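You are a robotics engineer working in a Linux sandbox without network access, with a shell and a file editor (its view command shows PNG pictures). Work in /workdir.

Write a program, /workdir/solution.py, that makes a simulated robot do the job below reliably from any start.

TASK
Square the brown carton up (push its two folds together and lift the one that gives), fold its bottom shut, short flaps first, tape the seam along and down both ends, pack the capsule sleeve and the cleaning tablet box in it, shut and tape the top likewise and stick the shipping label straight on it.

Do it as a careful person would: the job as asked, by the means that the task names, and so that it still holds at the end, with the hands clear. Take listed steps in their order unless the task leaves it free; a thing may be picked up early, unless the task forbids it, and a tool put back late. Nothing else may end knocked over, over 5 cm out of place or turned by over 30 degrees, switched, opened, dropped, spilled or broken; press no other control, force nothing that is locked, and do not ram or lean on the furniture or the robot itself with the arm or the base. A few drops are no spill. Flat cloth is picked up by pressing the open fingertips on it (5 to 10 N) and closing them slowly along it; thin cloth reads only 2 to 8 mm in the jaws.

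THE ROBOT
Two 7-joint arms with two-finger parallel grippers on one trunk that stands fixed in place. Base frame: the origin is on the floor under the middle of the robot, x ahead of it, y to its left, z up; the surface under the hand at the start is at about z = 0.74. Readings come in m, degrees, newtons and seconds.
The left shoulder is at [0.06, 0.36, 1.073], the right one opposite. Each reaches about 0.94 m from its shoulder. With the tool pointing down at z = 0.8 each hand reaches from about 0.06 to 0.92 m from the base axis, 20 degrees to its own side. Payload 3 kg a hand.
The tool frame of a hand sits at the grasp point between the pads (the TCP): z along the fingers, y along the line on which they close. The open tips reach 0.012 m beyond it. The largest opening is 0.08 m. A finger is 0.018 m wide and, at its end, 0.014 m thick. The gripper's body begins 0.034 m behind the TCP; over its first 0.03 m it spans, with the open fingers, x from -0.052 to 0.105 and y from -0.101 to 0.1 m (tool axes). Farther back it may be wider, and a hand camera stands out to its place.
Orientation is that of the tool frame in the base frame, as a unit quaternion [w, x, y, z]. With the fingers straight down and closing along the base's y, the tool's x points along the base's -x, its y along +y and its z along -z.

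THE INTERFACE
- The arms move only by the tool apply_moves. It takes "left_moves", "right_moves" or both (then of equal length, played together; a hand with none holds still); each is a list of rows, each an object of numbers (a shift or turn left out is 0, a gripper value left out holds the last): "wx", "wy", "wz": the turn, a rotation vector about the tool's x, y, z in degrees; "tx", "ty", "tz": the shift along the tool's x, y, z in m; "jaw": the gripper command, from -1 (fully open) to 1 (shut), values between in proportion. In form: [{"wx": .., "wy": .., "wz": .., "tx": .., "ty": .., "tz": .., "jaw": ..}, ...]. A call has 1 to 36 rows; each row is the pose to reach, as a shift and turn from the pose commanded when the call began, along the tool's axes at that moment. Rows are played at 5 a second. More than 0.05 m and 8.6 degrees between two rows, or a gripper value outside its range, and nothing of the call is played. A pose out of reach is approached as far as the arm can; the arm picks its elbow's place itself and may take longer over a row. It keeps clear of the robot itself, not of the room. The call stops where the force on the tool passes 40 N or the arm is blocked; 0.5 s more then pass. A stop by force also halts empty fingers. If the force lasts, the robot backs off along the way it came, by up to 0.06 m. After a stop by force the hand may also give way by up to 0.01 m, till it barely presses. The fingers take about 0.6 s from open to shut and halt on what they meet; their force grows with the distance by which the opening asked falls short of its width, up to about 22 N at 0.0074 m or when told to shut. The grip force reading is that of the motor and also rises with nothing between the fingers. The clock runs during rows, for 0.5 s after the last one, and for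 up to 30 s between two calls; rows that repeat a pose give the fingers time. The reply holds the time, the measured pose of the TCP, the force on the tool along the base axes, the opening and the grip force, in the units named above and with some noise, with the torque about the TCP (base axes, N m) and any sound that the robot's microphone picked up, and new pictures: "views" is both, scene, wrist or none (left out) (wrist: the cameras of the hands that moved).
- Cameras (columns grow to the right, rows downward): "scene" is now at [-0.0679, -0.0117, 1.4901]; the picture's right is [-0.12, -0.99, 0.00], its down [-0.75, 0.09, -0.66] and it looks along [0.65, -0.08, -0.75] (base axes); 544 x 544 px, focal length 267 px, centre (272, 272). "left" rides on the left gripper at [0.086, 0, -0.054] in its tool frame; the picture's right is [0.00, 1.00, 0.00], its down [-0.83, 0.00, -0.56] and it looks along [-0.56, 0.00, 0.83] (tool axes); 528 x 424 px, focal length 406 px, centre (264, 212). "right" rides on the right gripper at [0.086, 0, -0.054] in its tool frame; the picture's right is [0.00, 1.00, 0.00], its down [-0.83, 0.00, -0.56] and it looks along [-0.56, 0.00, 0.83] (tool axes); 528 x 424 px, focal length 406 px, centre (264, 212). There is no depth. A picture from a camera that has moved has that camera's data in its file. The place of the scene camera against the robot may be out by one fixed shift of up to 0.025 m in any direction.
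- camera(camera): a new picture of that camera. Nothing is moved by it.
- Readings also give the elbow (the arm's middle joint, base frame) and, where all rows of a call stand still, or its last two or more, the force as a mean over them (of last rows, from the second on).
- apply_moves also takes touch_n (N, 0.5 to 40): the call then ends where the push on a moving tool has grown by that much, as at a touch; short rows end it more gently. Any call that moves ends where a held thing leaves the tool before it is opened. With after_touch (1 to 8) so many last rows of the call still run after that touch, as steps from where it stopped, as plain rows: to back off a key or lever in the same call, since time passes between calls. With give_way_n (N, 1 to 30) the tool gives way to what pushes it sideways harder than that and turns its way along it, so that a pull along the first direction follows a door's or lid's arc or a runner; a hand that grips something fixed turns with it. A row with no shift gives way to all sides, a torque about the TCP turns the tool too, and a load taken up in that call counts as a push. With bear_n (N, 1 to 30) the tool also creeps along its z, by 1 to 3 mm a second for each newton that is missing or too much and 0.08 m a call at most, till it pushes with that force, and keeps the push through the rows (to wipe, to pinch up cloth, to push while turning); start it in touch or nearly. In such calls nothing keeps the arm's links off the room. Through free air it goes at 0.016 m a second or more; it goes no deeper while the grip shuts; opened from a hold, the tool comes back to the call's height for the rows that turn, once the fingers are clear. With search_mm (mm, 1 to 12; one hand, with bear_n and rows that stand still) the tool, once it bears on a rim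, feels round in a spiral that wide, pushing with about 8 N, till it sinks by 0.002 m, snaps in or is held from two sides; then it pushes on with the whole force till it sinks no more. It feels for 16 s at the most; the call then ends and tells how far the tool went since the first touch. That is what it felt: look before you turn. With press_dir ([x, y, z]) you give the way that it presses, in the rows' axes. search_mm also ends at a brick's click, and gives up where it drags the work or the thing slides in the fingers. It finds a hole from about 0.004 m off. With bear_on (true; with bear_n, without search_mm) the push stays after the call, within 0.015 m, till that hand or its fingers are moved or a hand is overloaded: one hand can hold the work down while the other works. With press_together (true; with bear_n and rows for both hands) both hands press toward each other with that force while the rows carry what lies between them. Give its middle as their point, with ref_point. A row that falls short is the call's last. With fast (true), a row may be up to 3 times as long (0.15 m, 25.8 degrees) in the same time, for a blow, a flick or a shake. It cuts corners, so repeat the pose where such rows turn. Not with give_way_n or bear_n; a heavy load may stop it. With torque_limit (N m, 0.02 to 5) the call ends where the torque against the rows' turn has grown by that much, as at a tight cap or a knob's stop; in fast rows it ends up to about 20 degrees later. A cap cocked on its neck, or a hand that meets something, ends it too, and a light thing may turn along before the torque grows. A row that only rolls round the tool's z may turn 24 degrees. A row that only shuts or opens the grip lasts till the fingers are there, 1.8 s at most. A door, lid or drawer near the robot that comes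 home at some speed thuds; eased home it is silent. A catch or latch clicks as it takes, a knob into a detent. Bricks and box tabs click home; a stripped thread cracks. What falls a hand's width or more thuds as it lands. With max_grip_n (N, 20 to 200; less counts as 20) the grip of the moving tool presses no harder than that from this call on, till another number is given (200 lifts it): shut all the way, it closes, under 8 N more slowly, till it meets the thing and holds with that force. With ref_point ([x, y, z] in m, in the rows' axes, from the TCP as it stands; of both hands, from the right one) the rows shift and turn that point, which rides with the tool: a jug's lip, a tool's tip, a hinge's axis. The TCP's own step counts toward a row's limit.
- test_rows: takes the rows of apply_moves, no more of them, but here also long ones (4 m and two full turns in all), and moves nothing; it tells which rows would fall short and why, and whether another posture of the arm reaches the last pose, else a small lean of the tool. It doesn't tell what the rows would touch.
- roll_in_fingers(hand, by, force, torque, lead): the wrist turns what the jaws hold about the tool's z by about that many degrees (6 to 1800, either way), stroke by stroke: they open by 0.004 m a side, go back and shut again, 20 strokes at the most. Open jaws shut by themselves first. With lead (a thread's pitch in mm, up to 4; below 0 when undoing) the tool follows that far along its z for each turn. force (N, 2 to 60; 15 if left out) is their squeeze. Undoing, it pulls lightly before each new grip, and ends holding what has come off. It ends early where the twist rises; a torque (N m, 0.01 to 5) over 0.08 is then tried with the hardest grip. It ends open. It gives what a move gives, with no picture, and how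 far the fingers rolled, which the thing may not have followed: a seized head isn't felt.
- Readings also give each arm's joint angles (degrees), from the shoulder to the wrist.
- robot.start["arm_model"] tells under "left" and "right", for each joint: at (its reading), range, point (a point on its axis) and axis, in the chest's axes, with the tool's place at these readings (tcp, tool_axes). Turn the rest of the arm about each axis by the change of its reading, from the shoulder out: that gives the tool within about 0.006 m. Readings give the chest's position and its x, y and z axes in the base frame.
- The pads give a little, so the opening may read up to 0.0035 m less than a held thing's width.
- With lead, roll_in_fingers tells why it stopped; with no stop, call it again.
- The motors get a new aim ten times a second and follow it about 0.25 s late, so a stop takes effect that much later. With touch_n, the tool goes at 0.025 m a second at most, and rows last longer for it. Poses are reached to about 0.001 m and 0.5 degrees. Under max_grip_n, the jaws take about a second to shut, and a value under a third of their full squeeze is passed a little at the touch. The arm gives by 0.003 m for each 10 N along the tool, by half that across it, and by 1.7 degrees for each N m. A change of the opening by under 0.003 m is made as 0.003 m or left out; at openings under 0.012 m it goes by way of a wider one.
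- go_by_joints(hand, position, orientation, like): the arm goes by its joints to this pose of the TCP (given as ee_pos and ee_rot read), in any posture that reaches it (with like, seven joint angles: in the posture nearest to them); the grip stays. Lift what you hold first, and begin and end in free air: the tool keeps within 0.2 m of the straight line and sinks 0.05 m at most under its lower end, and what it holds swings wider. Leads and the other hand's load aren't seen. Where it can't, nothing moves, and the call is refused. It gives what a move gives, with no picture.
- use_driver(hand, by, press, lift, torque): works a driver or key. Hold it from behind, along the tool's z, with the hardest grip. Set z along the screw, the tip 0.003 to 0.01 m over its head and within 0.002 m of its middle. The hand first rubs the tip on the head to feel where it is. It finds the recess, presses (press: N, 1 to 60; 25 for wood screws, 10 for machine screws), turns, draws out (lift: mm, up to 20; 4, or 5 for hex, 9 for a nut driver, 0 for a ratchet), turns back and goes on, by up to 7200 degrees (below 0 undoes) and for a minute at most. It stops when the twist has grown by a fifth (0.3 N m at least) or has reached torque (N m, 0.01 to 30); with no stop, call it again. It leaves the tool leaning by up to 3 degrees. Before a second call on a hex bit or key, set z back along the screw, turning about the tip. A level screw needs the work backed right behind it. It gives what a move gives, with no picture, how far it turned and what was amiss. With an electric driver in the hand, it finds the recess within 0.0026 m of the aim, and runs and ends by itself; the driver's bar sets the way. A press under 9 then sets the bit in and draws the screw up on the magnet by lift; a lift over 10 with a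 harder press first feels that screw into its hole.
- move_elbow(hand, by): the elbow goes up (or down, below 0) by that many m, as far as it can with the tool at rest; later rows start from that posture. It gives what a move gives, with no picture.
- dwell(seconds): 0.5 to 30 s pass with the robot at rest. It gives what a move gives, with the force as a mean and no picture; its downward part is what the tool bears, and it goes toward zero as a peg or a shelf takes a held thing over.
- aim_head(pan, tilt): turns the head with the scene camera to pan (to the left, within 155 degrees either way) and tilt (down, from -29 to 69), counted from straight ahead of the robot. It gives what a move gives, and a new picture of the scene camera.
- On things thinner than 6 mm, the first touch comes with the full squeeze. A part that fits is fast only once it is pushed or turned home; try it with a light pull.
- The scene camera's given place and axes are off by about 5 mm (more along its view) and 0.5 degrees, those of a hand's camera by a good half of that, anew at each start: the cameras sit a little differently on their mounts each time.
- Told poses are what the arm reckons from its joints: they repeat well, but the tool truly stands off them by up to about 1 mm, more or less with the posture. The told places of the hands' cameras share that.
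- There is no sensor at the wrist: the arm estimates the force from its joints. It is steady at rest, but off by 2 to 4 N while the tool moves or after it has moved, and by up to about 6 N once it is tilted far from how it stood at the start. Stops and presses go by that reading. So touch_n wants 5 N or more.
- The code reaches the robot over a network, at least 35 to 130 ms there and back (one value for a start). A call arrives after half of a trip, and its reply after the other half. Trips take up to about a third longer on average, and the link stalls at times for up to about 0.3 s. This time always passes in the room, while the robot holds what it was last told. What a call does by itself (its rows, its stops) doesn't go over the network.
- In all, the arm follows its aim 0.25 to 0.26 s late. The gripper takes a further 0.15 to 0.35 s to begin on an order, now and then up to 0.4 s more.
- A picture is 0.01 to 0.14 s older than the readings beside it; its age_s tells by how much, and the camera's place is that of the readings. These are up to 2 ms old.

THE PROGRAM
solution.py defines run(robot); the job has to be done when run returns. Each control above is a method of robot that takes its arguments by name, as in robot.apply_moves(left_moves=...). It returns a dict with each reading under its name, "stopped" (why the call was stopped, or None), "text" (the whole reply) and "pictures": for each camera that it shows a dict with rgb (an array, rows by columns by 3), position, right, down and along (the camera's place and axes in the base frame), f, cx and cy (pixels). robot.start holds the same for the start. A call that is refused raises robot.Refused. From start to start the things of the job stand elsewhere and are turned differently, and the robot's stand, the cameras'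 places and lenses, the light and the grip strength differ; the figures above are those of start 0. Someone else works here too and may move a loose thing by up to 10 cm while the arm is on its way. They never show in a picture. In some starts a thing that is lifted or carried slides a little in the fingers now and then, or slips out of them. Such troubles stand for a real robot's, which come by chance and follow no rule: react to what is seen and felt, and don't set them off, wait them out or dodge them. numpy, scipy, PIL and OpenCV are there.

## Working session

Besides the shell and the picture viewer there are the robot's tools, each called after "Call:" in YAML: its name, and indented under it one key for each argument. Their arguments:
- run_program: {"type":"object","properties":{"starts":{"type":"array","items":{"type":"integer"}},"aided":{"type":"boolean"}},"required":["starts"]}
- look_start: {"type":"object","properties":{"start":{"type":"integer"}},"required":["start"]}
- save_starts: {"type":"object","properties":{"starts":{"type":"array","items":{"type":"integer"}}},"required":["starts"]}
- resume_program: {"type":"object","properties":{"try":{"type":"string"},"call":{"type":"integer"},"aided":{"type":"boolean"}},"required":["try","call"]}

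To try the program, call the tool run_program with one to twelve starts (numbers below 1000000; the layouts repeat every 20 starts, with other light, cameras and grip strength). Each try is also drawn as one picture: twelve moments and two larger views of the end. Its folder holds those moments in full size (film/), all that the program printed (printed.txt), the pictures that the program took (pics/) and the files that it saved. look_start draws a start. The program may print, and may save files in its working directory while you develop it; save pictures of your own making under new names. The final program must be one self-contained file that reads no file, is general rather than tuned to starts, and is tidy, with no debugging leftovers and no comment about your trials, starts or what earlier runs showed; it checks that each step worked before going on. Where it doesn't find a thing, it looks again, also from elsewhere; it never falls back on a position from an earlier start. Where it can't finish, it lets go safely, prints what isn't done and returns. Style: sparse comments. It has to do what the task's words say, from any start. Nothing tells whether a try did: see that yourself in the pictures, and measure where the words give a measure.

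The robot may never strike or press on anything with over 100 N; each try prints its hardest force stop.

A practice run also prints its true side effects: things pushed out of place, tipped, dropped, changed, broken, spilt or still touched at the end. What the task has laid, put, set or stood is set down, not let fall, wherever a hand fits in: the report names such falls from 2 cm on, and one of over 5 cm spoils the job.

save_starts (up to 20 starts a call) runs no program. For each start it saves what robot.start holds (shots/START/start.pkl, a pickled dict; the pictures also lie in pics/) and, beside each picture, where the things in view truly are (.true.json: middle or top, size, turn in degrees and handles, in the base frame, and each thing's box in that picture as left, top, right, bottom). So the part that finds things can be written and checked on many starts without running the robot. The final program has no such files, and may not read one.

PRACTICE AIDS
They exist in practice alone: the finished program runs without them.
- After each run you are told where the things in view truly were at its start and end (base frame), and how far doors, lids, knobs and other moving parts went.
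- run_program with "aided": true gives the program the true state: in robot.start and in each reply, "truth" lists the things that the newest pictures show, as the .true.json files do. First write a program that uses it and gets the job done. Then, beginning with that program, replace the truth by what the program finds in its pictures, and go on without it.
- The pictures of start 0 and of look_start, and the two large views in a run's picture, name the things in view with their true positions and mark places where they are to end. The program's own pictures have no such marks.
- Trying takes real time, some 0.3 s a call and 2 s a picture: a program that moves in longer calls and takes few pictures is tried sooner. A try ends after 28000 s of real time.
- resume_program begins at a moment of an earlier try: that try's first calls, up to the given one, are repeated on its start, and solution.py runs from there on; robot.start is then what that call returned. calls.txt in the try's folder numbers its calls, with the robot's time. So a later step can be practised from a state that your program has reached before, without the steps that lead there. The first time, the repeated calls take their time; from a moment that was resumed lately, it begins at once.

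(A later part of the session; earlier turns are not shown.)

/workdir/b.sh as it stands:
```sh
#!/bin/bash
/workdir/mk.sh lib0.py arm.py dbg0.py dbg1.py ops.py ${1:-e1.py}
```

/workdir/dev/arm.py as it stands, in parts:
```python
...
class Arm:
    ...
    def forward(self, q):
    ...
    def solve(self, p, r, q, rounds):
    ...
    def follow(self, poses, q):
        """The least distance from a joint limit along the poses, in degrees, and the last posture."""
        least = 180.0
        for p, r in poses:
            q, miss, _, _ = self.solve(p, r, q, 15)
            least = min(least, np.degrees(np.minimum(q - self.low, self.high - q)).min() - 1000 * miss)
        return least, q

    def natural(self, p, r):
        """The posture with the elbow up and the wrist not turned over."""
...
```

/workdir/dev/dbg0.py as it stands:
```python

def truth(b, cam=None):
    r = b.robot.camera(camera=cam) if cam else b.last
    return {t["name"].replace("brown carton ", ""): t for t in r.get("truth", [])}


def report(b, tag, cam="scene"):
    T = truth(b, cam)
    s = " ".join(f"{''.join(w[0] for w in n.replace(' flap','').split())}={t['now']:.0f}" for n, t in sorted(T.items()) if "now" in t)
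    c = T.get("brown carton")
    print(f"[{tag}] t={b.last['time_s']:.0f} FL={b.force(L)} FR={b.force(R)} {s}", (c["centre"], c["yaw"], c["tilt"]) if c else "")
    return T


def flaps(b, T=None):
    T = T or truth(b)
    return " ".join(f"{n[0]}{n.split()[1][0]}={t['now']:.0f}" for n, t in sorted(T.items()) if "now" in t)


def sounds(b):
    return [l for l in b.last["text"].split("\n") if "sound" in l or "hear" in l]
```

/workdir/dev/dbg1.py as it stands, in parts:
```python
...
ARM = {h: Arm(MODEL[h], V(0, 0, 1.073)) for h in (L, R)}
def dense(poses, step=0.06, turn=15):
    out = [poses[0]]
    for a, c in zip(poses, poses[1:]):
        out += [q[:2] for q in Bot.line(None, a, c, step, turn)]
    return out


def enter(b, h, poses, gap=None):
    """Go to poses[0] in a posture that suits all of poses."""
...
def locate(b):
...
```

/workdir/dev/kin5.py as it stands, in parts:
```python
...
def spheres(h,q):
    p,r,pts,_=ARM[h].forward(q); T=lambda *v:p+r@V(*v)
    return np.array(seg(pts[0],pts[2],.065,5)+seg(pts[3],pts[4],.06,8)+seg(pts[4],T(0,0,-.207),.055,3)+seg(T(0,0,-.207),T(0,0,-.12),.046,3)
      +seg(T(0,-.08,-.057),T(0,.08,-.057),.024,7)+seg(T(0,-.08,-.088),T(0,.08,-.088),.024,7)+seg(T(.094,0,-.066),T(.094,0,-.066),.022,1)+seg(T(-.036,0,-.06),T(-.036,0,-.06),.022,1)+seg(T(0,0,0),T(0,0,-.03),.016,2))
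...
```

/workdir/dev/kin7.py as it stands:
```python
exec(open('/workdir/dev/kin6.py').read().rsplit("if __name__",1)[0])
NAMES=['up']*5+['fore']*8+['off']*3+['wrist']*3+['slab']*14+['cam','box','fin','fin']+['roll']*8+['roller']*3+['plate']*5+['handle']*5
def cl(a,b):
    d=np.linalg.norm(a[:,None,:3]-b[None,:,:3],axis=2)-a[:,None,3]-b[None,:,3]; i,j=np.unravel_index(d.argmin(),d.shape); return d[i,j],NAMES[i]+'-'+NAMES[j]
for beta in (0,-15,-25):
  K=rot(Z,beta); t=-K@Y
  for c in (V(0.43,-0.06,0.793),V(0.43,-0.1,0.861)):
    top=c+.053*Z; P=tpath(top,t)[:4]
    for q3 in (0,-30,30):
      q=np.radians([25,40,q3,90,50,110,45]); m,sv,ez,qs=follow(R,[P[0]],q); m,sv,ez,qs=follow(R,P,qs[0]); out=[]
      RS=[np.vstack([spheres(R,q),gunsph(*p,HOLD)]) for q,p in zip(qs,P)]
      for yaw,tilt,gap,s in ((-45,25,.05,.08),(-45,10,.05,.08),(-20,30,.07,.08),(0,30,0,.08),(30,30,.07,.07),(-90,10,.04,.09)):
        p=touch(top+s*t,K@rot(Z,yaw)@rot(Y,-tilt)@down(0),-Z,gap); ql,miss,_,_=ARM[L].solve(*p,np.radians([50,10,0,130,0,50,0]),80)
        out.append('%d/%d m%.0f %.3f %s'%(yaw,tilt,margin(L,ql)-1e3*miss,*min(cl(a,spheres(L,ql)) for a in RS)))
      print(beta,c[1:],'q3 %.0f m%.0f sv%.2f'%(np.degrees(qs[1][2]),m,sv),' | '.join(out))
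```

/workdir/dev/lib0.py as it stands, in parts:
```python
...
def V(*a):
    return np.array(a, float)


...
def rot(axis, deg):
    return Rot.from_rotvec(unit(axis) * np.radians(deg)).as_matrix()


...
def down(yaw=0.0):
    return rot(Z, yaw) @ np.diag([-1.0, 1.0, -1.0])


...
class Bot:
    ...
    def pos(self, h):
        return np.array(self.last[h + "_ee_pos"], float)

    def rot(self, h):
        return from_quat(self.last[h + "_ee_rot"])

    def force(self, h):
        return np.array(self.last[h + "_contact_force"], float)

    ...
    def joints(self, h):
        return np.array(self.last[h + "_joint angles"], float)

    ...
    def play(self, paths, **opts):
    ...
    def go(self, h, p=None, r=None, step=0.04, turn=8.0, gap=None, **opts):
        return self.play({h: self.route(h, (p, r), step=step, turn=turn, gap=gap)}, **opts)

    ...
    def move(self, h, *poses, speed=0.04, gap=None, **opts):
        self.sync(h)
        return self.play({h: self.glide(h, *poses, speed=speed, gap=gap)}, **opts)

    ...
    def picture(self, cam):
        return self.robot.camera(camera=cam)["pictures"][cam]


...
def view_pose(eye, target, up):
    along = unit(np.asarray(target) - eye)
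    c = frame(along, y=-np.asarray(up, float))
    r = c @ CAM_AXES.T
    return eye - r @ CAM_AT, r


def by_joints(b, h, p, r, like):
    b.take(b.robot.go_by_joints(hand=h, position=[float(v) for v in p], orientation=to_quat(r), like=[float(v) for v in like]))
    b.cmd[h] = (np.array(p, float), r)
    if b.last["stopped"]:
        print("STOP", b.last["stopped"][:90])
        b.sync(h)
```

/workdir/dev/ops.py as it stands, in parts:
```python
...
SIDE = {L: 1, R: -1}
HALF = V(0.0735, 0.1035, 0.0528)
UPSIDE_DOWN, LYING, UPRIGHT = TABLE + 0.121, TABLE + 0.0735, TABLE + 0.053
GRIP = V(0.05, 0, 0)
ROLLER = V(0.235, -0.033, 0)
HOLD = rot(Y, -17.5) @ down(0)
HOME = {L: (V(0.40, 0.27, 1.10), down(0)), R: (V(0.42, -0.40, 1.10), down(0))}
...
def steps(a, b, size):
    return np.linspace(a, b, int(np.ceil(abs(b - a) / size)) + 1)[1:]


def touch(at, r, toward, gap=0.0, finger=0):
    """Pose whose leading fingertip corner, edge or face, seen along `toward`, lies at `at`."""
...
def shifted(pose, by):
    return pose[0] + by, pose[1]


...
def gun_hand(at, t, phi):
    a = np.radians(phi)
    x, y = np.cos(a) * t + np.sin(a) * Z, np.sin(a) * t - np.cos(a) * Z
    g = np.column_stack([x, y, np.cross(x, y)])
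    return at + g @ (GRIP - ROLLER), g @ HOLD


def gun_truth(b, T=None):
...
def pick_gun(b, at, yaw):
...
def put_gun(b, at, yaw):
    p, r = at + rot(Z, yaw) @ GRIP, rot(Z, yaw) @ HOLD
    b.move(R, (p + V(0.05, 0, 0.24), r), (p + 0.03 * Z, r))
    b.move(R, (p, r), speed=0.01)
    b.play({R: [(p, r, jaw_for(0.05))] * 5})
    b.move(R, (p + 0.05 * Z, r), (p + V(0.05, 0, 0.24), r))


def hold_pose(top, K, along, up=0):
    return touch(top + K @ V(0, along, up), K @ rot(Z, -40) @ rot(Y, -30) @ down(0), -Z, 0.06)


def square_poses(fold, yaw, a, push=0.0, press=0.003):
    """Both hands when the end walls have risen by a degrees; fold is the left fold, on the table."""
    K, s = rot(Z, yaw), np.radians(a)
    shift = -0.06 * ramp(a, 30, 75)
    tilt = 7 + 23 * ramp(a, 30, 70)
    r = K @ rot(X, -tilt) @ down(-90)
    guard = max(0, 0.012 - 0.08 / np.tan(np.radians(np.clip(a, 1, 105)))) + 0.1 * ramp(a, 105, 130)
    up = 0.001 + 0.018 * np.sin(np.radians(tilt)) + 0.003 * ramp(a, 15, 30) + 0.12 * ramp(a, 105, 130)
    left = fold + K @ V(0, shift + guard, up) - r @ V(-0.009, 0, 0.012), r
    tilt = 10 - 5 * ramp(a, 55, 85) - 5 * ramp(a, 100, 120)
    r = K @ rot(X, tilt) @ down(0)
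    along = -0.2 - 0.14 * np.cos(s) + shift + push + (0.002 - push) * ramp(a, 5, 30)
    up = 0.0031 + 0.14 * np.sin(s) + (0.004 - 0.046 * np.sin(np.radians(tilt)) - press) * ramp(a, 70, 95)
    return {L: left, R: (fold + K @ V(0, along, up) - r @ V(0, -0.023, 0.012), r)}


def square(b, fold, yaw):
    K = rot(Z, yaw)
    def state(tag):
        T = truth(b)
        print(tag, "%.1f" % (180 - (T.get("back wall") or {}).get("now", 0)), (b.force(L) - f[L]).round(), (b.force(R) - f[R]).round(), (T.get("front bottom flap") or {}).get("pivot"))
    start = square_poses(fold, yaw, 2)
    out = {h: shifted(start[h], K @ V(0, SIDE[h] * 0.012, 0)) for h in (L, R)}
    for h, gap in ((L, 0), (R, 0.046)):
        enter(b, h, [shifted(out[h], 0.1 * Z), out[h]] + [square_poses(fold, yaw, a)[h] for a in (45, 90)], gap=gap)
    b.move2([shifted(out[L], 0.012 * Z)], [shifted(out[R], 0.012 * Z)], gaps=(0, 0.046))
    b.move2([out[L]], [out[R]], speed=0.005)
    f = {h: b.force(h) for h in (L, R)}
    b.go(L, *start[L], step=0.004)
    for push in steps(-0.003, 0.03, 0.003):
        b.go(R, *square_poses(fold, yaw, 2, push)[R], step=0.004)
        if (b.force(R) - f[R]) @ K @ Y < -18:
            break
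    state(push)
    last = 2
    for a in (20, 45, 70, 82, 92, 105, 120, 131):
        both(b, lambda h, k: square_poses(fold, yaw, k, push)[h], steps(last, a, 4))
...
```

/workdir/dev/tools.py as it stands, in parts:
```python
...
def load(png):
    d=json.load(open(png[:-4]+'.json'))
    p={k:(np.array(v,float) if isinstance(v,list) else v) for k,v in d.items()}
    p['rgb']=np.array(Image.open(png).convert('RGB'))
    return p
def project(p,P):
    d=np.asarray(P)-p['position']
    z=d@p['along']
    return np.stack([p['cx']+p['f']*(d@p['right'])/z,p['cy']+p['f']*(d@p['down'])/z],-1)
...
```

```bash
cd /workdir/dev; cat > /tmp/k.py <<'EOF'
exec(open('/workdir/dev/kin7.py').read().split("for beta")[0])
import tools
from PIL import Image,ImageDraw
p=tools.load('/workdir/runs/049_start14/pics/095_scene.png')
im=Image.fromarray(p['rgb']).resize((1632,1632),Image.BICUBIC); d=ImageDraw.Draw(im)
ql=np.radians([ 23.7,20.7,26.2,126.3,-53.8,7.7,46.2]); q=np.radians([8.3,53.2,40.2,66.9,27.3,113.,64.7])
for h,qq in ((L,ql),(R,q)):
    _,r,pts,jac=ARM[h].forward(qq); a6=jac[3:,5]/.3
    for s in spheres(h,qq)[5:19]:
        u,v=tools.project(p,s[:3])*3; rr=3*p['f']*s[3]/((s[:3]-p['position'])@p['along']); d.ellipse([u-rr,v-rr,u+rr,v+rr],outline='cyan')
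    for k,col in ((.09,'red'),(-.09,'yellow')):
        u,v=tools.project(p,pts[4]+k*a6)*3; d.ellipse([u-6,v-6,u+6,v+6],fill=col)
im.crop((300,520,1300,1120)).save('/workdir/pics/a.png')
EOF
PYTHONPATH=/workdir/dev python3 /tmp/k.py
```

```text
Traceback (most recent call last):
  File "/tmp/k.py", line 1, in <module>
    exec(open('/workdir/dev/kin7.py').read().split("for beta")[0])
    ~~~~^^^^^^^^^^^^^^^^^^^^^^^^^^^^^^^^^^^^^^^^^^^^^^^^^^^^^^^^^^
  File "<string>", line 1, in <module>
  File "<string>", line 1, in <module>
  File "<string>", line 1, in <module>
  [Previous line repeated 1 more time]
  File "<string>", line 2, in <module>
  File "<string>", line 2, in <module>
ModuleNotFoundError: No module named 'cv2'
```

View /workdir/pics/a.png

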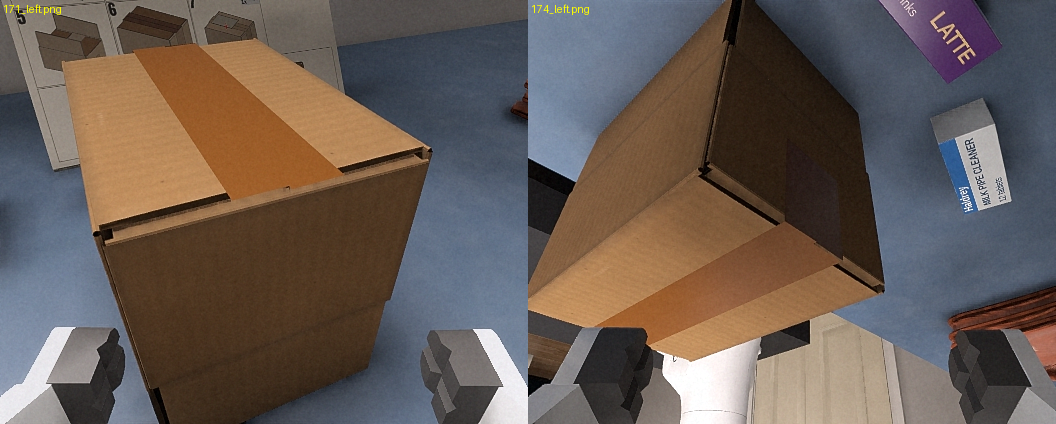

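```bash
cd /workdir/dev; cp /tmp/k.py k.py; python3 k.py
```

```text
(no output)
```

View /workdir/pics/a.png

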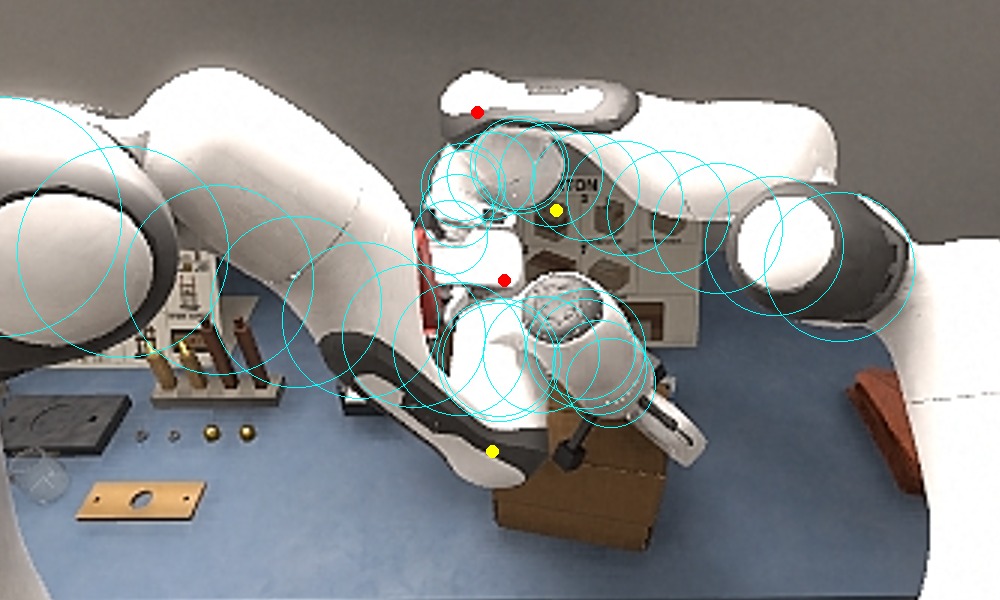

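```bash
cd /workdir/dev; cat > body.py <<'EOF'
import numpy as np
for f in ('lib0.py','arm.py','dbg1.py','ops.py'): exec(open('/workdir/dev/'+f).read())
def seg(a,b,r,n): return [(*(a+(b-a)*k),r) for k in np.linspace(0,1,n)]
def spheres(h,q):
    p,r,pts,jac=ARM[h].forward(q); T=lambda *v:p+r@V(*v); a=jac[3:].T/.3; w=pts[4]; f=a[4]*np.sign(a[4]@(w-pts[3])); s=-SIDE[h]*a[5]
    return np.array(seg(pts[0],pts[2],.065,5)+seg(pts[3]-.05*a[3],pts[3]+.05*a[3],.062,3)+seg(w-.36*f,w-.19*f,.058,5)+seg(w-.15*f+.04*s,w+.085*s,.046,5)+seg(w,T(0,0,-.207),.05,3)+seg(T(0,0,-.22),T(0,0,-.12),.046,3)
      +seg(T(0,-.08,-.057),T(0,.08,-.057),.024,7)+seg(T(0,-.08,-.088),T(0,.08,-.088),.024,7)+seg(T(.094,0,-.066),T(.094,0,-.066),.022,1)+seg(T(-.036,0,-.06),T(-.036,0,-.06),.022,1))
def gunsph(p,r):
    g=r@HOLD.T; T=lambda *v:p+g@(V(*v)-GRIP)
    return np.array([(*T(.13+.03*np.cos(a),.026+.03*np.sin(a),0),.031) for a in np.arange(8)*np.pi/4]+seg(T(.235,-.033,-.015),T(.235,-.033,.015),.014,3)+seg(T(.22,-.025,-.015),T(.1,-.01,-.015),.016,5)+seg(T(-.05,0,0),T(.07,0,0),.016,5))
NAMES=['up']*5+['elbow']*3+['fore']*5+['blade']*5+['off']*3+['wrist']*3+['slab']*14+['cam','box']+['roll']*8+['roller']*3+['plate']*5+['handle']*5
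def cl(a,b,ia=0,ib=0):
    d=np.linalg.norm(a[:,None,:3]-b[None,:,:3],axis=2)-a[:,None,3]-b[None,:,3]; i,j=np.unravel_index(d.argmin(),d.shape); return d[i,j],NAMES[i+ia]+'-'+NAMES[j+ib]
def margin(h,q): A=ARM[h]; return np.degrees(np.minimum(q-A.low,A.high-q)).min()
def family(h,p,r,n=60,seed=0):
    rng=np.random.default_rng(seed); out=[]
    for k in range(n):
        q=np.radians([50,15,0,130,0,30,0]+rng.normal(size=7)*[30,10,25,10,60,20,60]); q,miss,_,_=ARM[h].solve(p,r,np.clip(q,ARM[h].low,ARM[h].high),40)
        if miss<1e-3: out.append(q)
    return out
EOF
cat > kin8.py <<'EOF'
exec(open('/workdir/dev/body.py').read())
for beta in (-12,-20):
  K=rot(Z,beta); t=-K@Y
  for c in (V(0.43,-0.05,0.793),V(0.43,-0.09,0.861)):
    top=c+.053*Z; A=top-.1035*t; P=[gun_hand(A+s*t+z*Z,t,-85) for s,z in ((-.045,.03),(-.035,-.05),(-.012,-.05),(-.012,0),(.02,.012))]
    q=ARM[R].natural(*P[0]); RS=[]
    for p in P: q=ARM[R].follow([p]*3,q)[1]; RS.append(np.vstack([spheres(R,q),gunsph(*p)]))
    RS=np.array(RS); res=[]
    for yaw in (-45,-30,30):
     for tilt in (15,25,35):
      s=.065; p=touch(top+s*t,K@rot(Z,yaw)@rot(Y,-tilt)@down(0),-Z,.07); o=[]
      for ql in family(L,*p,25):
        S=spheres(L,ql); ca=min(cl(a,S[:24]) for a in RS); ch=min(cl(a,S[24:],0,24) for a in RS)
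        o.append((min(ca[0],margin(L,ql)/300)-.01*abs(ql[2]),'yaw %d tilt %d m %.0f arm %.3f %s hand %.3f %s %s'%(yaw,tilt,margin(L,ql),*ca,*ch,np.degrees(ql).round())))
      if o: res.append(max(o))
    print('beta',beta,c,np.degrees(q).round())
    for r in sorted(res,reverse=True)[:5]: print('  ',r[1])
EOF
python3 kin8.py
```

```text
beta -12 [ 0.43  -0.05   0.793] [ 34.  43.  -3.  71.  50. 122.  50.]
   yaw -45 tilt 25 m 32 arm 0.056 slab-off hand 0.048 slab-slab [ 49.  23.   5. 133.   5.  -1.  -9.]
   yaw -30 tilt 35 m 17 arm 0.065 elbow-wrist hand 0.037 plate-slab [ 73.  27. -16. 137.  12. -16.   6.]
   yaw -45 tilt 35 m 15 arm 0.054 plate-off hand 0.046 roll-slab [ 47.  26.   4. 137.  -8. -18.   1.]
   yaw -30 tilt 25 m 33 arm 0.045 elbow-wrist hand 0.048 roll-slab [ 61.  23. -11. 132. -23.   0.  33.]
   yaw -30 tilt 15 m 47 arm 0.035 fore-wrist hand 0.049 slab-slab [ 51.  23.   2. 127. -12.  15.  21.]
beta -12 [ 0.43  -0.09   0.861] [ 30.  36.  -3.  75.  49. 127.  52.]
   yaw -45 tilt 35 m 27 arm 0.061 plate-off hand 0.046 roll-slab [ 51.  19.   5. 133.   8.  -6.  -9.]
   yaw -45 tilt 25 m 43 arm 0.047 fore-wrist hand 0.048 slab-slab [ 55.  18.   0. 128.   4.  10.  -5.]
   yaw -30 tilt 35 m 29 arm 0.049 elbow-wrist hand 0.037 plate-slab [ 81.  21. -29. 131. -26.  -4.  41.]
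   yaw -30 tilt 25 m 46 arm 0.033 elbow-wrist hand 0.048 roll-slab [ 51.  18.   2. 126. -26.  13.  35.]
   yaw -30 tilt 15 m 54 arm 0.025 fore-wrist hand 0.049 slab-slab [ 56.  19.  -0. 120.  -7.  26.  20.]
beta -20 [ 0.43  -0.05   0.793] [ 32.  41.  -3.  76.  53. 117.  52.]
   yaw -30 tilt 25 m 31 arm 0.068 elbow-wrist hand 0.048 roll-slab [ 53.  23.  -3. 134. -19.  -2.  21.]
   yaw -45 tilt 25 m 32 arm 0.056 slab-off hand 0.048 slab-slab [ 44.  23.  12. 134.  23.  -1. -34.]
   yaw -30 tilt 15 m 45 arm 0.051 fore-wrist hand 0.049 slab-slab [ 55.  22.  -2. 129.  -1.  14.   5.]
   yaw -45 tilt 35 m 16 arm 0.057 plate-off hand 0.046 roll-slab [ 34.  26.  15. 138. -16. -17.  -3.]
   yaw -30 tilt 35 m 14 arm 0.084 plate-wrist hand 0.037 plate-slab [ 57.  25.  -1. 139.  10. -19.  -4.]
beta -20 [ 0.43  -0.09   0.861] [ 28.  33.  -3.  79.  52. 122.  54.]
   yaw -30 tilt 35 m 27 arm 0.073 elbow-wrist hand 0.037 plate-slab [ 74.  19. -14. 133.  23.  -6. -11.]
   yaw -45 tilt 35 m 27 arm 0.061 plate-off hand 0.046 roll-slab [ 31.  19.  23. 134.  -5.  -6.  -9.]
   yaw -45 tilt 25 m 43 arm 0.056 elbow-blade hand 0.048 slab-slab [ 56.  17.   1. 128.  17.  10. -24.]
   yaw -30 tilt 25 m 43 arm 0.050 elbow-wrist hand 0.048 roll-slab [ 53.  17.   2. 129. -14.  10.  18.]
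   yaw -30 tilt 15 m 52 arm 0.037 fore-wrist hand 0.049 slab-slab [ 54.  18.   2. 122.  -5.  25.   9.]
```

```bash
cd /workdir/dev; cat > kin9.py <<'EOF'
exec(open('/workdir/dev/body.py').read())
beta=-14;K=rot(Z,beta); t=-K@Y
for c in (V(0.43,-0.05,0.793),V(0.43,-0.14,0.793),V(0.43,-0.05,0.861),V(0.43,-0.14,0.861)):
    top=c+.053*Z; A=top-.1035*t
    p=touch(top+.065*t,K@rot(Z,-45)@rot(Y,-28)@down(0),-Z,.06); ql=ARM[L].solve(*p,np.radians([52,20,3,131,5,0,-8]),50)[0]; S=spheres(L,ql); res=[]
    for lat in (.08,.11,.14):
     for hz in (.14,.2):
      for pitch in (30,45,60):
        r=K@rot(Y,pitch)@HOLD
        P=[(top+K@V(lat,-.28,hz),r),(top+K@V(lat,.17,hz),r),gun_hand(A-.045*t+.03*Z,t,-85)]
        q=ARM[R].natural(*P[0]); m=99;cs=[];foot=0;low=9
        for pp in dense(P,.03,8):
            mm,q=ARM[R].follow([pp],q); m=min(m,mm); RS=np.vstack([spheres(R,q),gunsph(*pp)]); cs.append(cl(RS,S))
            foot=max(foot,(RS[:,0]+RS[:,3]*1.23-0.72*(RS[:,2]-0.74)+np.where(RS[:,2]-RS[:,3]>1.01,-9,0)).max())
        res.append((min(min(cs)[0],m/400,.675-foot),'lat %.2f hz %.2f pitch %d m %.0f %.3f %s foot %.2f %s'%(lat,hz,pitch,m,*min(cs),foot,np.degrees(q).round())))
    print(c,np.degrees(ql).round())
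    for r in sorted(res,reverse=True)[:5]: print('  ',r[1])
EOF
python3 kin9.py
```

```text
[ 0.43  -0.05   0.793] [ 44.  24.  10. 135.   6.  -6. -13.]
   lat 0.11 hz 0.20 pitch 60 m 33 0.069 plate-slab foot 0.58 [ 23.  57.  24.  51.  40. 118.  67.]
   lat 0.11 hz 0.20 pitch 45 m 41 0.063 handle-off foot 0.59 [ 21.  58.  28.  51.  37. 117.  68.]
   lat 0.14 hz 0.20 pitch 45 m 35 0.089 handle-off foot 0.62 [ 21.  57.  26.  51.  38. 117.  68.]
   lat 0.14 hz 0.20 pitch 30 m 41 0.065 handle-off foot 0.62 [ 20.  58.  29.  51.  37. 117.  69.]
   lat 0.11 hz 0.14 pitch 60 m 40 0.046 roll-slab foot 0.62 [ 23.  57.  24.  51.  40. 118.  67.]
[ 0.43  -0.14   0.793] [ 58.  32.   1. 120.   4.   1.  -5.]
   lat 0.11 hz 0.20 pitch 60 m 56 0.069 plate-slab foot 0.58 [ 15.  43.  21.  73.  39. 118.  56.]
   lat 0.14 hz 0.20 pitch 60 m 48 0.095 plate-slab foot 0.61 [ 15.  43.  20.  73.  39. 118.  56.]
   lat 0.11 hz 0.20 pitch 45 m 50 0.063 handle-off foot 0.59 [ 13.  44.  23.  73.  38. 117.  57.]
   lat 0.14 hz 0.20 pitch 45 m 55 0.089 handle-off foot 0.62 [ 12.  44.  24.  73.  37. 117.  57.]
   lat 0.14 hz 0.20 pitch 30 m 44 0.065 handle-off foot 0.62 [  9.  45.  30.  73.  34. 115.  59.]
[ 0.43  -0.05   0.861] [ 43.  14.  11. 136.   7.   3. -13.]
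   lat 0.14 hz 0.14 pitch 30 m 29 0.050 handle-wrist foot 0.61 [ 20.  57.  31.  44.  39. 121.  76.]
   lat 0.11 hz 0.20 pitch 45 m 20 0.047 elbow-off foot 0.54 [ 21.  57.  30.  44.  40. 122.  76.]
   lat 0.14 hz 0.20 pitch 30 m 19 0.052 elbow-off foot 0.57 [ 15.  60.  45.  45.  29. 119.  79.]
   lat 0.08 hz 0.20 pitch 60 m 30 0.043 roll-slab foot 0.50 [ 23.  56.  25.  44.  44. 123.  75.]
   lat 0.14 hz 0.14 pitch 45 m 18 0.042 elbow-off foot 0.61 [ 16.  60.  44.  45.  30. 119.  79.]
[ 0.43  -0.14   0.861] [ 59.  23.  -1. 121.   4.   8.  -5.]
   lat 0.14 hz 0.20 pitch 45 m 53 0.089 handle-off foot 0.57 [ 12.  41.  26.  68.  40. 122.  63.]
   lat 0.11 hz 0.20 pitch 60 m 51 0.069 plate-slab foot 0.53 [ 14.  40.  21.  68.  42. 123.  62.]
   lat 0.14 hz 0.20 pitch 30 m 51 0.065 handle-off foot 0.57 [  8.  42.  32.  69.  37. 120.  65.]
   lat 0.11 hz 0.20 pitch 45 m 56 0.063 handle-off foot 0.54 [ 11.  41.  27.  69.  39. 121.  63.]
   lat 0.14 hz 0.14 pitch 45 m 56 0.071 handle-wrist foot 0.61 [ 12.  41.  25.  68.  40. 122.  63.]
```

```bash
cd /workdir/dev; sed -n 48,60p ../runs/047_start14/calls.txt | tr '\n' ';'; python3 - <<'EOF'
s=open('ops.py').read()
s=s.replace('''def hold_pose(top, K, along, up=0):
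    return touch(top + K @ V(0, along, up), K @ rot(Z, -40) @ rot(Y, -30) @ down(0), -Z, 0.06)
''','''def hold_pose(top, K, along, up=0):
    return touch(top + K @ V(0, along, up), K @ rot(Z, -45) @ rot(Y, -28) @ down(0), -Z, 0.06)


def hold_flaps(b, c, yaw):
    K, top = rot(Z, yaw), c + HALF[2] * Z
    b.move(L, shifted(b.cmd[L], 0.03 * Z), gap=0.06)
    by_joints(b, L, *hold_pose(top, K, -0.065, 0.12), [52, 15, 3, 131, 5, 0, -8])
    b.move(L, hold_pose(top, K, -0.065, 0.05), gap=0.06)
    f = b.force(L)
    b.go(L, *hold_pose(top, K, -0.065, -0.0035), step=0.004)
    print("hold", (b.force(L) - f).round(), b.joints(L), flaps(b))


def tape(b, c, yaw):
    K, top = rot(Z, yaw), c + HALF[2] * Z
    t = -K @ Y
    A, B = top - HALF[1] * t, top + HALF[1] * t
    def gun(at, phi=-85):
        return (*gun_hand(at, t, phi), None)
    def st(tag):
        T = truth(b)
        g = b.rot(R) @ HOLD.T
        roller = b.pos(R) + g @ (ROLLER - GRIP) - top
        print(tag, (K.T @ (b.force(R) - f0)).round(), "%.2f" % ((np.array(b.last["right_ft_torque"]) - m0) @ K @ X), (K.T @ roller * 1000).round(1), flaps(b)[:6], (T.get("back bottom flap") or {}).get("pivot"), (gun_truth(b) or "")[:17], sounds(b))
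    r = K @ rot(Y, 48) @ HOLD
    b.move(R, (top + K @ V(0.125, -0.28, 0.2), r), (top + K @ V(0.125, 0.17, 0.2), r), gun(A - 0.045 * t + 0.03 * Z)[:2], gun(A - 0.035 * t - 0.05 * Z)[:2])
    b.move(R, gun(A - 0.022 * t - 0.05 * Z)[:2], speed=0.005)
    f0, m0 = b.force(R), np.array(b.last["right_ft_torque"])
    print(b.joints(R))
    o = 0.006
    b.go(R, *gun(A - o * t - 0.05 * Z)[:2], step=0.002)
    st(o)
    b.play({R: [gun(A - o * t + z * Z) for z in steps(-0.05, 0, 0.005)]})
    st("up")
    b.play({R: [gun(A - o * np.cos(a) * t + 0.012 * np.sin(a) * Z) for a in np.radians(steps(0, 90, 15))] + [gun(A + s * t + np.interp(s, (0.004, 0.014), (0.012, 0.009)) * Z) for s in steps(0, 0.03, 0.003)]})
    st("on top")
    if "snap" in b.last["text"] or abs((b.force(R) - f0) @ t) > 8:
        raise SystemExit
    b.go(L, *hold_pose(top, K, -0.065, 0.02), step=0.005)
    st("left up")
    b.move(L, shifted(hold_pose(top, K, -0.05, 0.04), K @ V(-0.11, 0, 0)))
    print(b.joints(L))
    for s0, s1 in ((0.03, 0.1), (0.1, 0.2)):
        b.play({R: [gun(A + s * t + 0.009 * Z, np.interp(s, (0.04, 0.19), (-85, -141))) for s in steps(s0, s1, 0.006)]})
        st(s1)
    b.move(L, hold_pose(top, K, 0.04, 0.04), hold_pose(top, K, 0.04, 0.008))
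    b.go(L, *hold_pose(top, K, 0.04, -0.003), step=0.004)
    print(b.joints(L), b.joints(R), b.force(L))
    b.play({R: [gun(B + 0.009 * np.cos(a) * Z + o * np.sin(a) * t, -141) for a in np.radians(steps(-15, 90, 15))]})
    st("edge")
    for z0, z1 in ((0, -0.025), (-0.025, -0.052)):
        b.play({R: [gun(B + o * t + z * Z, -141) for z in steps(z0, z1, 0.005)]})
        st(z1)
    b.go(R, *gun(B + 0.016 * t - 0.052 * Z, -141)[:2], step=0.004)
    st("off")
    b.go(R, *gun(B + 0.018 * t - 0.075 * Z, -141)[:2], step=0.004)
    st("lower")
    for phi in (-135, -130, -125, -120, -115, -110):
        b.go(R, *gun(B + 0.018 * t - 0.075 * Z, phi)[:2], step=0.004, turn=2.5)
        st(phi)
        if "snap" in b.last["text"]:
            break
    b.move(R, gun(B + 0.05 * t - 0.06 * Z, phi)[:2], gun(B + 0.06 * t + 0.05 * Z, -100)[:2], speed=0.02)
    st("away")
    b.move(L, hold_pose(top, K, 0.04, 0.05), HOME[L])
''')
open('ops.py','w').write(s)
EOF
cat > e1.py <<'EOF'

def run(robot):
    b = Bot(robot)
    c, yaw = V(0.4295, -0.0905, UPSIDE_DOWN), -11.6
    b.move(R, shifted(b.cmd[R], V(0, -0.2, 0.05)))
    enter(b, R, [HOME[R]])
    hold_flaps(b, c, yaw)
    pick_gun(b, V(0.42, -0.459, 0.769), 10)
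    xy, _ = locate(b)
    c = V(*xy, UPSIDE_DOWN)
    tape(b, c, yaw)
    put_gun(b, V(0.42, -0.459, 0.769), 10)
    t = -rot(Z, yaw) @ Y
    A, B = c - 0.1 * t + 0.05 * Z, c + 0.1 * t + 0.05 * Z
    enter(b, R, [view_pose(B + 0.17 * t + 0.14 * Z, B - 0.02 * Z, Z)])
    b.picture(R)
    enter(b, L, [view_pose(A - 0.17 * t + 0.14 * Z, A - 0.02 * Z, Z)])
    b.picture(L)
EOF
../b.sh
```

```text
48 147.9 s apply_moves;49 149.3 s apply_moves;50 151.3 s apply_moves;51 152.6 s apply_moves;52 154.6 s apply_moves;53 156.8 s apply_moves;54 172.4 s dwell;55 175.3 s apply_moves;56 176.9 s apply_moves;57 180.2 s apply_moves;58 185.3 s apply_moves;59 187.1 s apply_moves;60 188.7 s apply_moves;ok
```

Call:
resume_program:
  try: "047_start14"
  call: 56
  aided: true

```text
start 14: the program ran to its end; ended at 221 s after 17 calls; force stops 0; side effects: order carton back bottom is still touched; order carton front bottom is still touched; tape gun is still touched; picture: runs/050_start14/film.png
truly, at the start (base frame, m): capsule sleeve middle [0.65, -0.02, 0.76], turned -87.0 degrees; brown carton inside top [0.4, -0.05, 0.813], turned -90.0 degrees; cleaning tablet box middle [0.61, -0.207, 0.757], turned 77.0 degrees; shipping label middle [0.595, 0.21, 0.815], turned -90.0 degrees; long dark post middle [0.615, 0.405, 0.832], turned -90.0 degrees; label feeder middle [0.621, 0.21, 0.777], turned -90.0 degrees; long dark post middle [0.615, 0.455, 0.832], turned -90.0 degrees; short pale post middle [0.615, 0.505, 0.818], turned -90.0 degrees; brown carton back top flap middle [0.531, -0.19, 0.751], turned to 0.0 degrees (shut 90.0, open 0.0); post rack middle [0.615, 0.48, 0.758], turned -90.0 degrees; brown carton back wall middle [0.445, -0.19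, 0.751], turned to 178.0 degrees (shut 90.0, open 0.0); short pale post middle [0.615, 0.555, 0.818], turned -90.0 degrees; red tape gun middle [0.509, -0.426, 0.769], turned 10.0 degrees; brown carton back bottom flap middle [0.359, -0.19, 0.751], turned to 0.0 degrees (shut 90.0, open 0.0); brown carton front top flap middle [0.531, -0.05, 0.742], turned to 0.0 degrees (shut 90.0, open 0.0); brown carton left top flap middle [0.527, -0.02, 0.748], turned to 0.0 degrees (shut 90.0, open 0.0)
truly, at the end (base frame, m): brown carton middle [0.358, -0.075, 0.861], turned -102.0 degrees; capsule sleeve middle [0.65, -0.02, 0.76], turned -87.0 degrees; shipping label middle [0.595, 0.21, 0.815], turned -90.0 degrees; red tape gun middle [0.455, 0.042, 1.061], turned -104.0 degrees; brown carton front bottom flap middle [0.393, -0.082, 0.912], turned to 90.3 degrees (shut 90.0, open 0.0); brown carton front top flap middle [0.359, -0.075, 0.775], turned to 2.0 degrees (shut 90.0, open 0.0); leaflet middle [0.819, -0.12, 0.873], turned -90.0 degrees; label feeder middle [0.621, 0.21, 0.777], turned -90.0 degrees
truly, parts that move: brown carton back top flap turns from 90 (shut) to 0 (open) degrees: 0 at the start, 0 to 1.4 on the way, 0.6 at the end; brown carton back wall turns from 90 (shut) to 0 (open) degrees: 178 at the start, 46.7 to 178 on the way, 91.8 at the end; brown carton back bottom flap turns from 90 (shut) to 0 (open) degrees: 0 at the start, 0 to 90.4 on the way, 90.4 at the end; brown carton front top flap turns from 90 (shut) to 0 (open) degrees: 0 at the start, 0 to 2.3 on the way, 2 at the end; brown carton left top flap turns from 90 (shut) to 0 (open) degrees: 0 at the start, 0 to 0 on the way, -0 at the end; brown carton left wall turns from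 90 (shut) to 0 (open) degrees: 2 at the start, 2 to 133.3 on the way, 88.2 at the end; brown carton left bottom flap turns from 90 (shut) to 0 (open) degrees: 0 at the start, 0 to 150.6 on the way, 91.3 at the end; brown carton front bottom flap turns from 90 (shut) to 0 (open) degrees: 0 at the start, 0 to 90.3 on the way, 90.3 at the end
enter right rows 27 27
hold [-2. -0. 10.] [ 54.5  18.    1.4 129.4   5.3   4.3  -6.1] bb=90 bt=0 bw=92 fb=90 ft=2 lb=91 lt=-0 lw=88
enter right rows 21 18
grip 0.022 [ -11.3   24.1    7.6  139.8  115.     1.2 -129.4] sag -0.2 yaw -0.5 handle [-50.   1.   0.]
locate [ 0.428  -0.0905  0.811 ] -13.3 bb=90 bt=1 bw=92 fb=90 ft=2 lb=91 lt=-0 lw=88
[  8.1  49.9  37.   70.9  29.4 113.   62.2]
0.006 [2. 5. 1.] 0.68 [ -0.4 114.7 -50.3] bt=1 b None sag 0.1 yaw 0.3 h ['heard: rip']
up [1. 4. 2.] 0.41 [  0.3 113.4  -0.4] bt=0 b None sag 0.2 yaw 0.5 h []
on top [ 1.  3. 10.] -0.42 [ 0.9 71.9 12.3] bt=1 b None sag 0.6 yaw 0.1 h ['heard: snap, rip']
```

```bash
cd /workdir; cat runs/050_start14/printed.txt | cut -c1-200 | head -14; ls runs/050_start14/pics
```

```text
enter right rows 27 27
hold [-2. -0. 10.] [ 54.5  18.    1.4 129.4   5.3   4.3  -6.1] bb=90 bt=0 bw=92 fb=90 ft=2 lb=91 lt=-0 lw=88
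enter right rows 21 18
grip 0.022 [ -11.3   24.1    7.6  139.8  115.     1.2 -129.4] sag -0.2 yaw -0.5 handle [-50.   1.   0.]
locate [ 0.428  -0.0905  0.811 ] -13.3 bb=90 bt=1 bw=92 fb=90 ft=2 lb=91 lt=-0 lw=88
[  8.1  49.9  37.   70.9  29.4 113.   62.2]
0.006 [2. 5. 1.] 0.68 [ -0.4 114.7 -50.3] bt=1 b None sag 0.1 yaw 0.3 h ['heard: rip']
up [1. 4. 2.] 0.41 [  0.3 113.4  -0.4] bt=0 b None sag 0.2 yaw 0.5 h []
on top [ 1.  3. 10.] -0.42 [ 0.9 71.9 12.3] bt=1 b None sag 0.6 yaw 0.1 h ['heard: snap, rip']
089_scene.json
089_scene.png
```

```bash
cd /workdir/dev; cat ../runs/042_start14/printed.txt | cut -c1-180; cat > e1.py <<'EOF'

def run(robot):
    b = Bot(robot)
    print(b.last["text"][-600:])
    K = rot(Z, -11.6)
    top = V(0.428, -0.0905, 0.914)
    b.go(L, b.cmd[L][0] + 0.02 * Z, step=0.005)
    b.move(L, shifted(hold_pose(top, K, -0.05, 0.04), K @ V(-0.11, 0, 0)))
    b.move(L, view_pose(top + K @ V(-0.16, 0.19, 0.06), top + K @ V(0, 0.1, -0.01), Z))
    b.picture(L)
    print(flaps(b))
EOF
../b.sh; tail -1 ../runs/050_start14/calls.txt
```

```text
0.013 [-0.  0.  0.] [-0.  1.  0.] [-0.06 -0.22 -0.1 ] bb=90 bw=91  None sag 0.7 yaw 0.3 handle [-49.  -0.   1.] []
0.01 [-0.  0.  0.] [2. 0. 0.] [-0.03 -0.66  0.  ] bb=90 bw=91  None sag 0.1 yaw 0.3 handle [-49.  -1.   0.] []
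0.008 [-1.  1.  0.] [ 4. -0.  1.] [-0.09 -0.78 -0.02] bb=90 bw=91  None sag 0.8 yaw 0.1 handle [-49.  -0.   1.] []
0.006 [-1.  0.  0.] [ 4. -0.  1.] [ 0.03 -0.81 -0.02] bb=90 bw=91  None sag 0.2 yaw 0.4 handle [-50.  -1.  -0.] []
-0.03 [-1.  0.  0.] [ 2. -1.  1.] [-0.18 -0.71 -0.09] bb=90 bw=91  None sag 0.2 yaw 1.2 handle [-50.  -1.   0.] ['heard: rip']
0.0 [-1. -0.  0.] [1. 0. 3.] [-0.24 -0.61 -0.24] bb=90 bw=91  None sag 0.1 yaw 1.0 handle [-49.  -1.   0.] []
edge [-1.  0. -0.] [2. 1. 6.] [-0.22 -0.32 -0.11] bb=90 bw=91  None sag -0.0 yaw 0.6 handle [-50.  -1.  -0.] ['heard: rip']
0.03 [-0.  0. -1.] [-0.  0.  9.] [-0.21  0.18 -0.15] bb=90 bw=91  None sag 0.2 yaw -0.0 handle [-50.   0.   0.] ['heard: rip']
0.06 [ 0. -0. -1.] [0. 1. 9.] [-0.26  0.29 -0.08] bb=90 bw=91  None sag 0.7 yaw -0.6 handle [-50.   0.   1.] ['heard: rip']
left up [ 2.  1. -8.] [-2.  1.  7.] [-0.27  0.24 -0.19] bb=90 bw=91  None sag 0.1 yaw 0.1 handle [-50.  -1.  -0.] []
left away [ 1.  3. -7.] [-2.  1.  5.] [-0.34  0.3  -0.23] bb=90 bw=91  None sag 0.2 yaw 0.1 handle [-50.  -1.  -0.] []
ok
73 220.6 s apply_moves
```

Call:
resume_program:
  try: "050_start14"
  call: 73
  aided: true

```text
start 14: the program ran to its end; ended at 230 s after 4 calls; force stops 0; side effects: tape gun is still touched; picture: runs/051_start14/film.png
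truly, at the start (base frame, m): capsule sleeve middle [0.65, -0.02, 0.76], turned -87.0 degrees; brown carton inside top [0.4, -0.05, 0.813], turned -90.0 degrees; cleaning tablet box middle [0.61, -0.207, 0.757], turned 77.0 degrees; shipping label middle [0.595, 0.21, 0.815], turned -90.0 degrees; long dark post middle [0.615, 0.405, 0.832], turned -90.0 degrees; label feeder middle [0.621, 0.21, 0.777], turned -90.0 degrees; long dark post middle [0.615, 0.455, 0.832], turned -90.0 degrees; short pale post middle [0.615, 0.505, 0.818], turned -90.0 degrees; brown carton back top flap middle [0.531, -0.19, 0.751], turned to 0.0 degrees (shut 90.0, open 0.0); post rack middle [0.615, 0.48, 0.758], turned -90.0 degrees; brown carton back wall middle [0.445, -0.19, 0.751], turned to 178.0 degrees (shut 90.0, open 0.0); short pale post middle [0.615, 0.555, 0.818], turned -90.0 degrees; red tape gun middle [0.509, -0.426, 0.769], turned 10.0 degrees; brown carton back bottom flap middle [0.359, -0.19, 0.751], turned to 0.0 degrees (shut 90.0, open 0.0); brown carton front top flap middle [0.531, -0.05, 0.742], turned to 0.0 degrees (shut 90.0, open 0.0); brown carton left top flap middle [0.527, -0.02, 0.748], turned to 0.0 degrees (shut 90.0, open 0.0)
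truly, at the end (base frame, m): brown carton middle [0.357, -0.075, 0.861], turned -102.0 degrees; capsule sleeve middle [0.65, -0.02, 0.76], turned -87.0 degrees; brown carton inside top [0.428, -0.089, 0.906], turned -102.0 degrees; cleaning tablet box middle [0.61, -0.207, 0.757], turned 77.0 degrees; red tape gun middle [0.455, 0.041, 1.061], turned -105.0 degrees; brown carton left wall middle [0.448, 0.009, 0.861], turned to 88.2 degrees (shut 90.0, open 0.0); brown carton left bottom flap middle [0.44, -0.026, 0.907], turned to 91.3 degrees (shut 90.0, open 0.0); brown carton front bottom flap middle [0.392, -0.082, 0.912], turned to 90.2 degrees (shut 90.0, open 0.0); brown carton left top flap middle [0.448, 0.009, 0.779], turned to -0.0 degrees (shut 90.0, open 0.0); brown carton front top flap middle [0.359, -0.075, 0.775], turned to 2.1 degrees (shut 90.0, open 0.0); brown carton back bottom flap middle [0.462, -0.1, 0.912], turned to 90.4 degrees (shut 90.0, open 0.0); brown carton back wall middle [0.497, -0.107, 0.861], turned to 91.8 degrees (shut 90.0, open 0.0); brown carton right bottom flap middle [0.415, -0.156, 0.907], turned to 91.7 degrees (shut 90.0, open 0.0); label feeder middle [0.621, 0.21, 0.777], turned -90.0 degrees
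truly, parts that move: brown carton back top flap turns from 90 (shut) to 0 (open) degrees: 0 at the start, 0 to 0 on the way, 0 at the end; brown carton back wall turns from 90 (shut) to 0 (open) degrees: 178 at the start, 91.8 to 178 on the way, 91.8 at the end; brown carton back bottom flap turns from 90 (shut) to 0 (open) degrees: 0 at the start, 0 to 90.4 on the way, 90.4 at the end; brown carton front top flap turns from 90 (shut) to 0 (open) degrees: 0 at the start, 0 to 2.3 on the way, 2.1 at the end; brown carton left top flap turns from 90 (shut) to 0 (open) degrees: 0 at the start, 0 to 0 on the way, -0 at the end; brown carton front bottom flap turns from 90 (shut) to 0 (open) degrees: 52.4 at the start, 52.4 to 90.3 on the way, 90.2 at the end; brown carton left wall turns from 90 (shut) to 0 (open) degrees: 88.2 at the start, 88.2 to 88.2 on the way, 88.2 at the end; brown carton left bottom flap turns from 90 (shut) to 0 (open) degrees: 91.3 at the start, 91.3 to 91.3 on the way, 91.3 at the end
8, 18.1, 1.1, 129.3, 5.0, 4.3, -5.9]
left_elbow: [0.1599, 0.2151, 1.348]
right_ee_pos: [0.4529, 0.0295, 1.1073]
right_ee_rot: [-0.59, 0.11, 0.799, 0.021]
right_contact_force: [2.0, 0.7, 6.9]
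right_ft_torque: [-0.23, 0.34, -0.11]
right_finger_gap: 0.022
right_finger_force: 27.0
right_joint angles: [1.4, 38.9, 37.9, 79.3, 32.5, 117.2, 61.3]
right_elbow: [0.3078, -0.303, 1.278]
right joints allow a turn about the tool's z of: [60.0, -310.0]
chest position: [-0.0002, 0.0001, 1.0729]
chest axes: [[1.0, 0.0, 0.0002], [0.0, 1.0, 0.0], [-0.0002, 0.0, 1.0]]
head pan, tilt: [-0.6, 39.2]
heard: snap, rip
bb=90 bw=92 fb=90 ft=2
```

```bash
cd /workdir; ls runs/051_start14/pics; cp runs/051_start14/pics/*left.png pics/a.png
```

```text
102_left.json
102_left.png
```

View /workdir/pics/a.png

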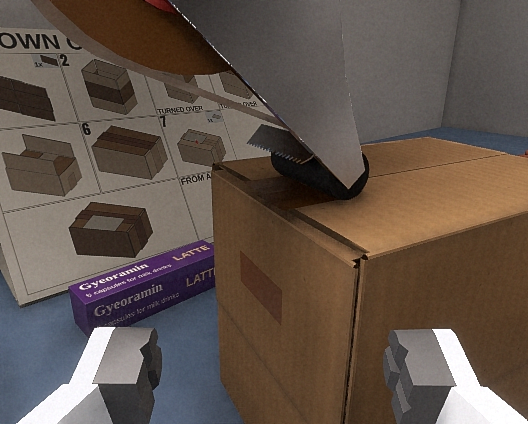

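```bash
cd /workdir/dev; sed -n 66,73p ../runs/050_start14/calls.txt | tr '\n' ';'; cat > e1.py <<'EOF'

def run(robot):
    b = Bot(robot)
    b.cmd[L] = shifted(b.cmd[L], -0.0033 * Z)
    K = rot(Z, -11.6)
    top = V(0.428, -0.0905, 0.9138)
    t = -K @ Y
    A, B = top - HALF[1] * t, top + HALF[1] * t
    def gun(at, phi=-85):
        return (*gun_hand(at, t, phi), None)
    def st(tag):
        g = b.rot(R) @ HOLD.T
        roller = b.pos(R) + g @ (ROLLER - GRIP) - top
        print(tag, (K.T @ (b.force(R) - f0)).round(), "%.2f" % ((np.array(b.last["right_ft_torque"]) - m0) @ K @ X), (K.T @ roller * 1000).round(1), (gun_truth(b) or "")[:17], sounds(b))
    f0, m0 = b.force(R), np.array(b.last["right_ft_torque"])
    o = 0.0
    for k in (0.008, 0.004, o):
        b.go(R, *gun(A - k * t - 0.05 * Z)[:2], step=0.002)
        st(k)
    for z in (-0.04, -0.03, -0.02, -0.01, 0, 0.003, 0.006, 0.009):
        b.go(R, *gun(A - o * t + z * Z)[:2], step=0.004)
        st(z)
    for s in (0.005, 0.01, 0.02, 0.03):
        b.go(R, *gun(A + s * t + 0.009 * Z)[:2], step=0.004)
        st(s)
    b.go(L, b.cmd[L][0] + 0.02 * Z, step=0.005)
    b.move(L, shifted(hold_pose(top, K, -0.05, 0.04), K @ V(-0.11, 0, 0)))
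    b.move(L, view_pose(top + K @ V(-0.16, 0.19, 0.06), top + K @ V(0, 0.1, -0.01), Z))
    b.picture(L)
EOF
../b.sh
```

```text
66 201.0 s apply_moves;67 203.6 s apply_moves;68 203.7 s camera;69 210.3 s apply_moves;70 211.9 s apply_moves;71 214.2 s apply_moves;72 216.8 s apply_moves;73 220.6 s apply_moves;ok
```

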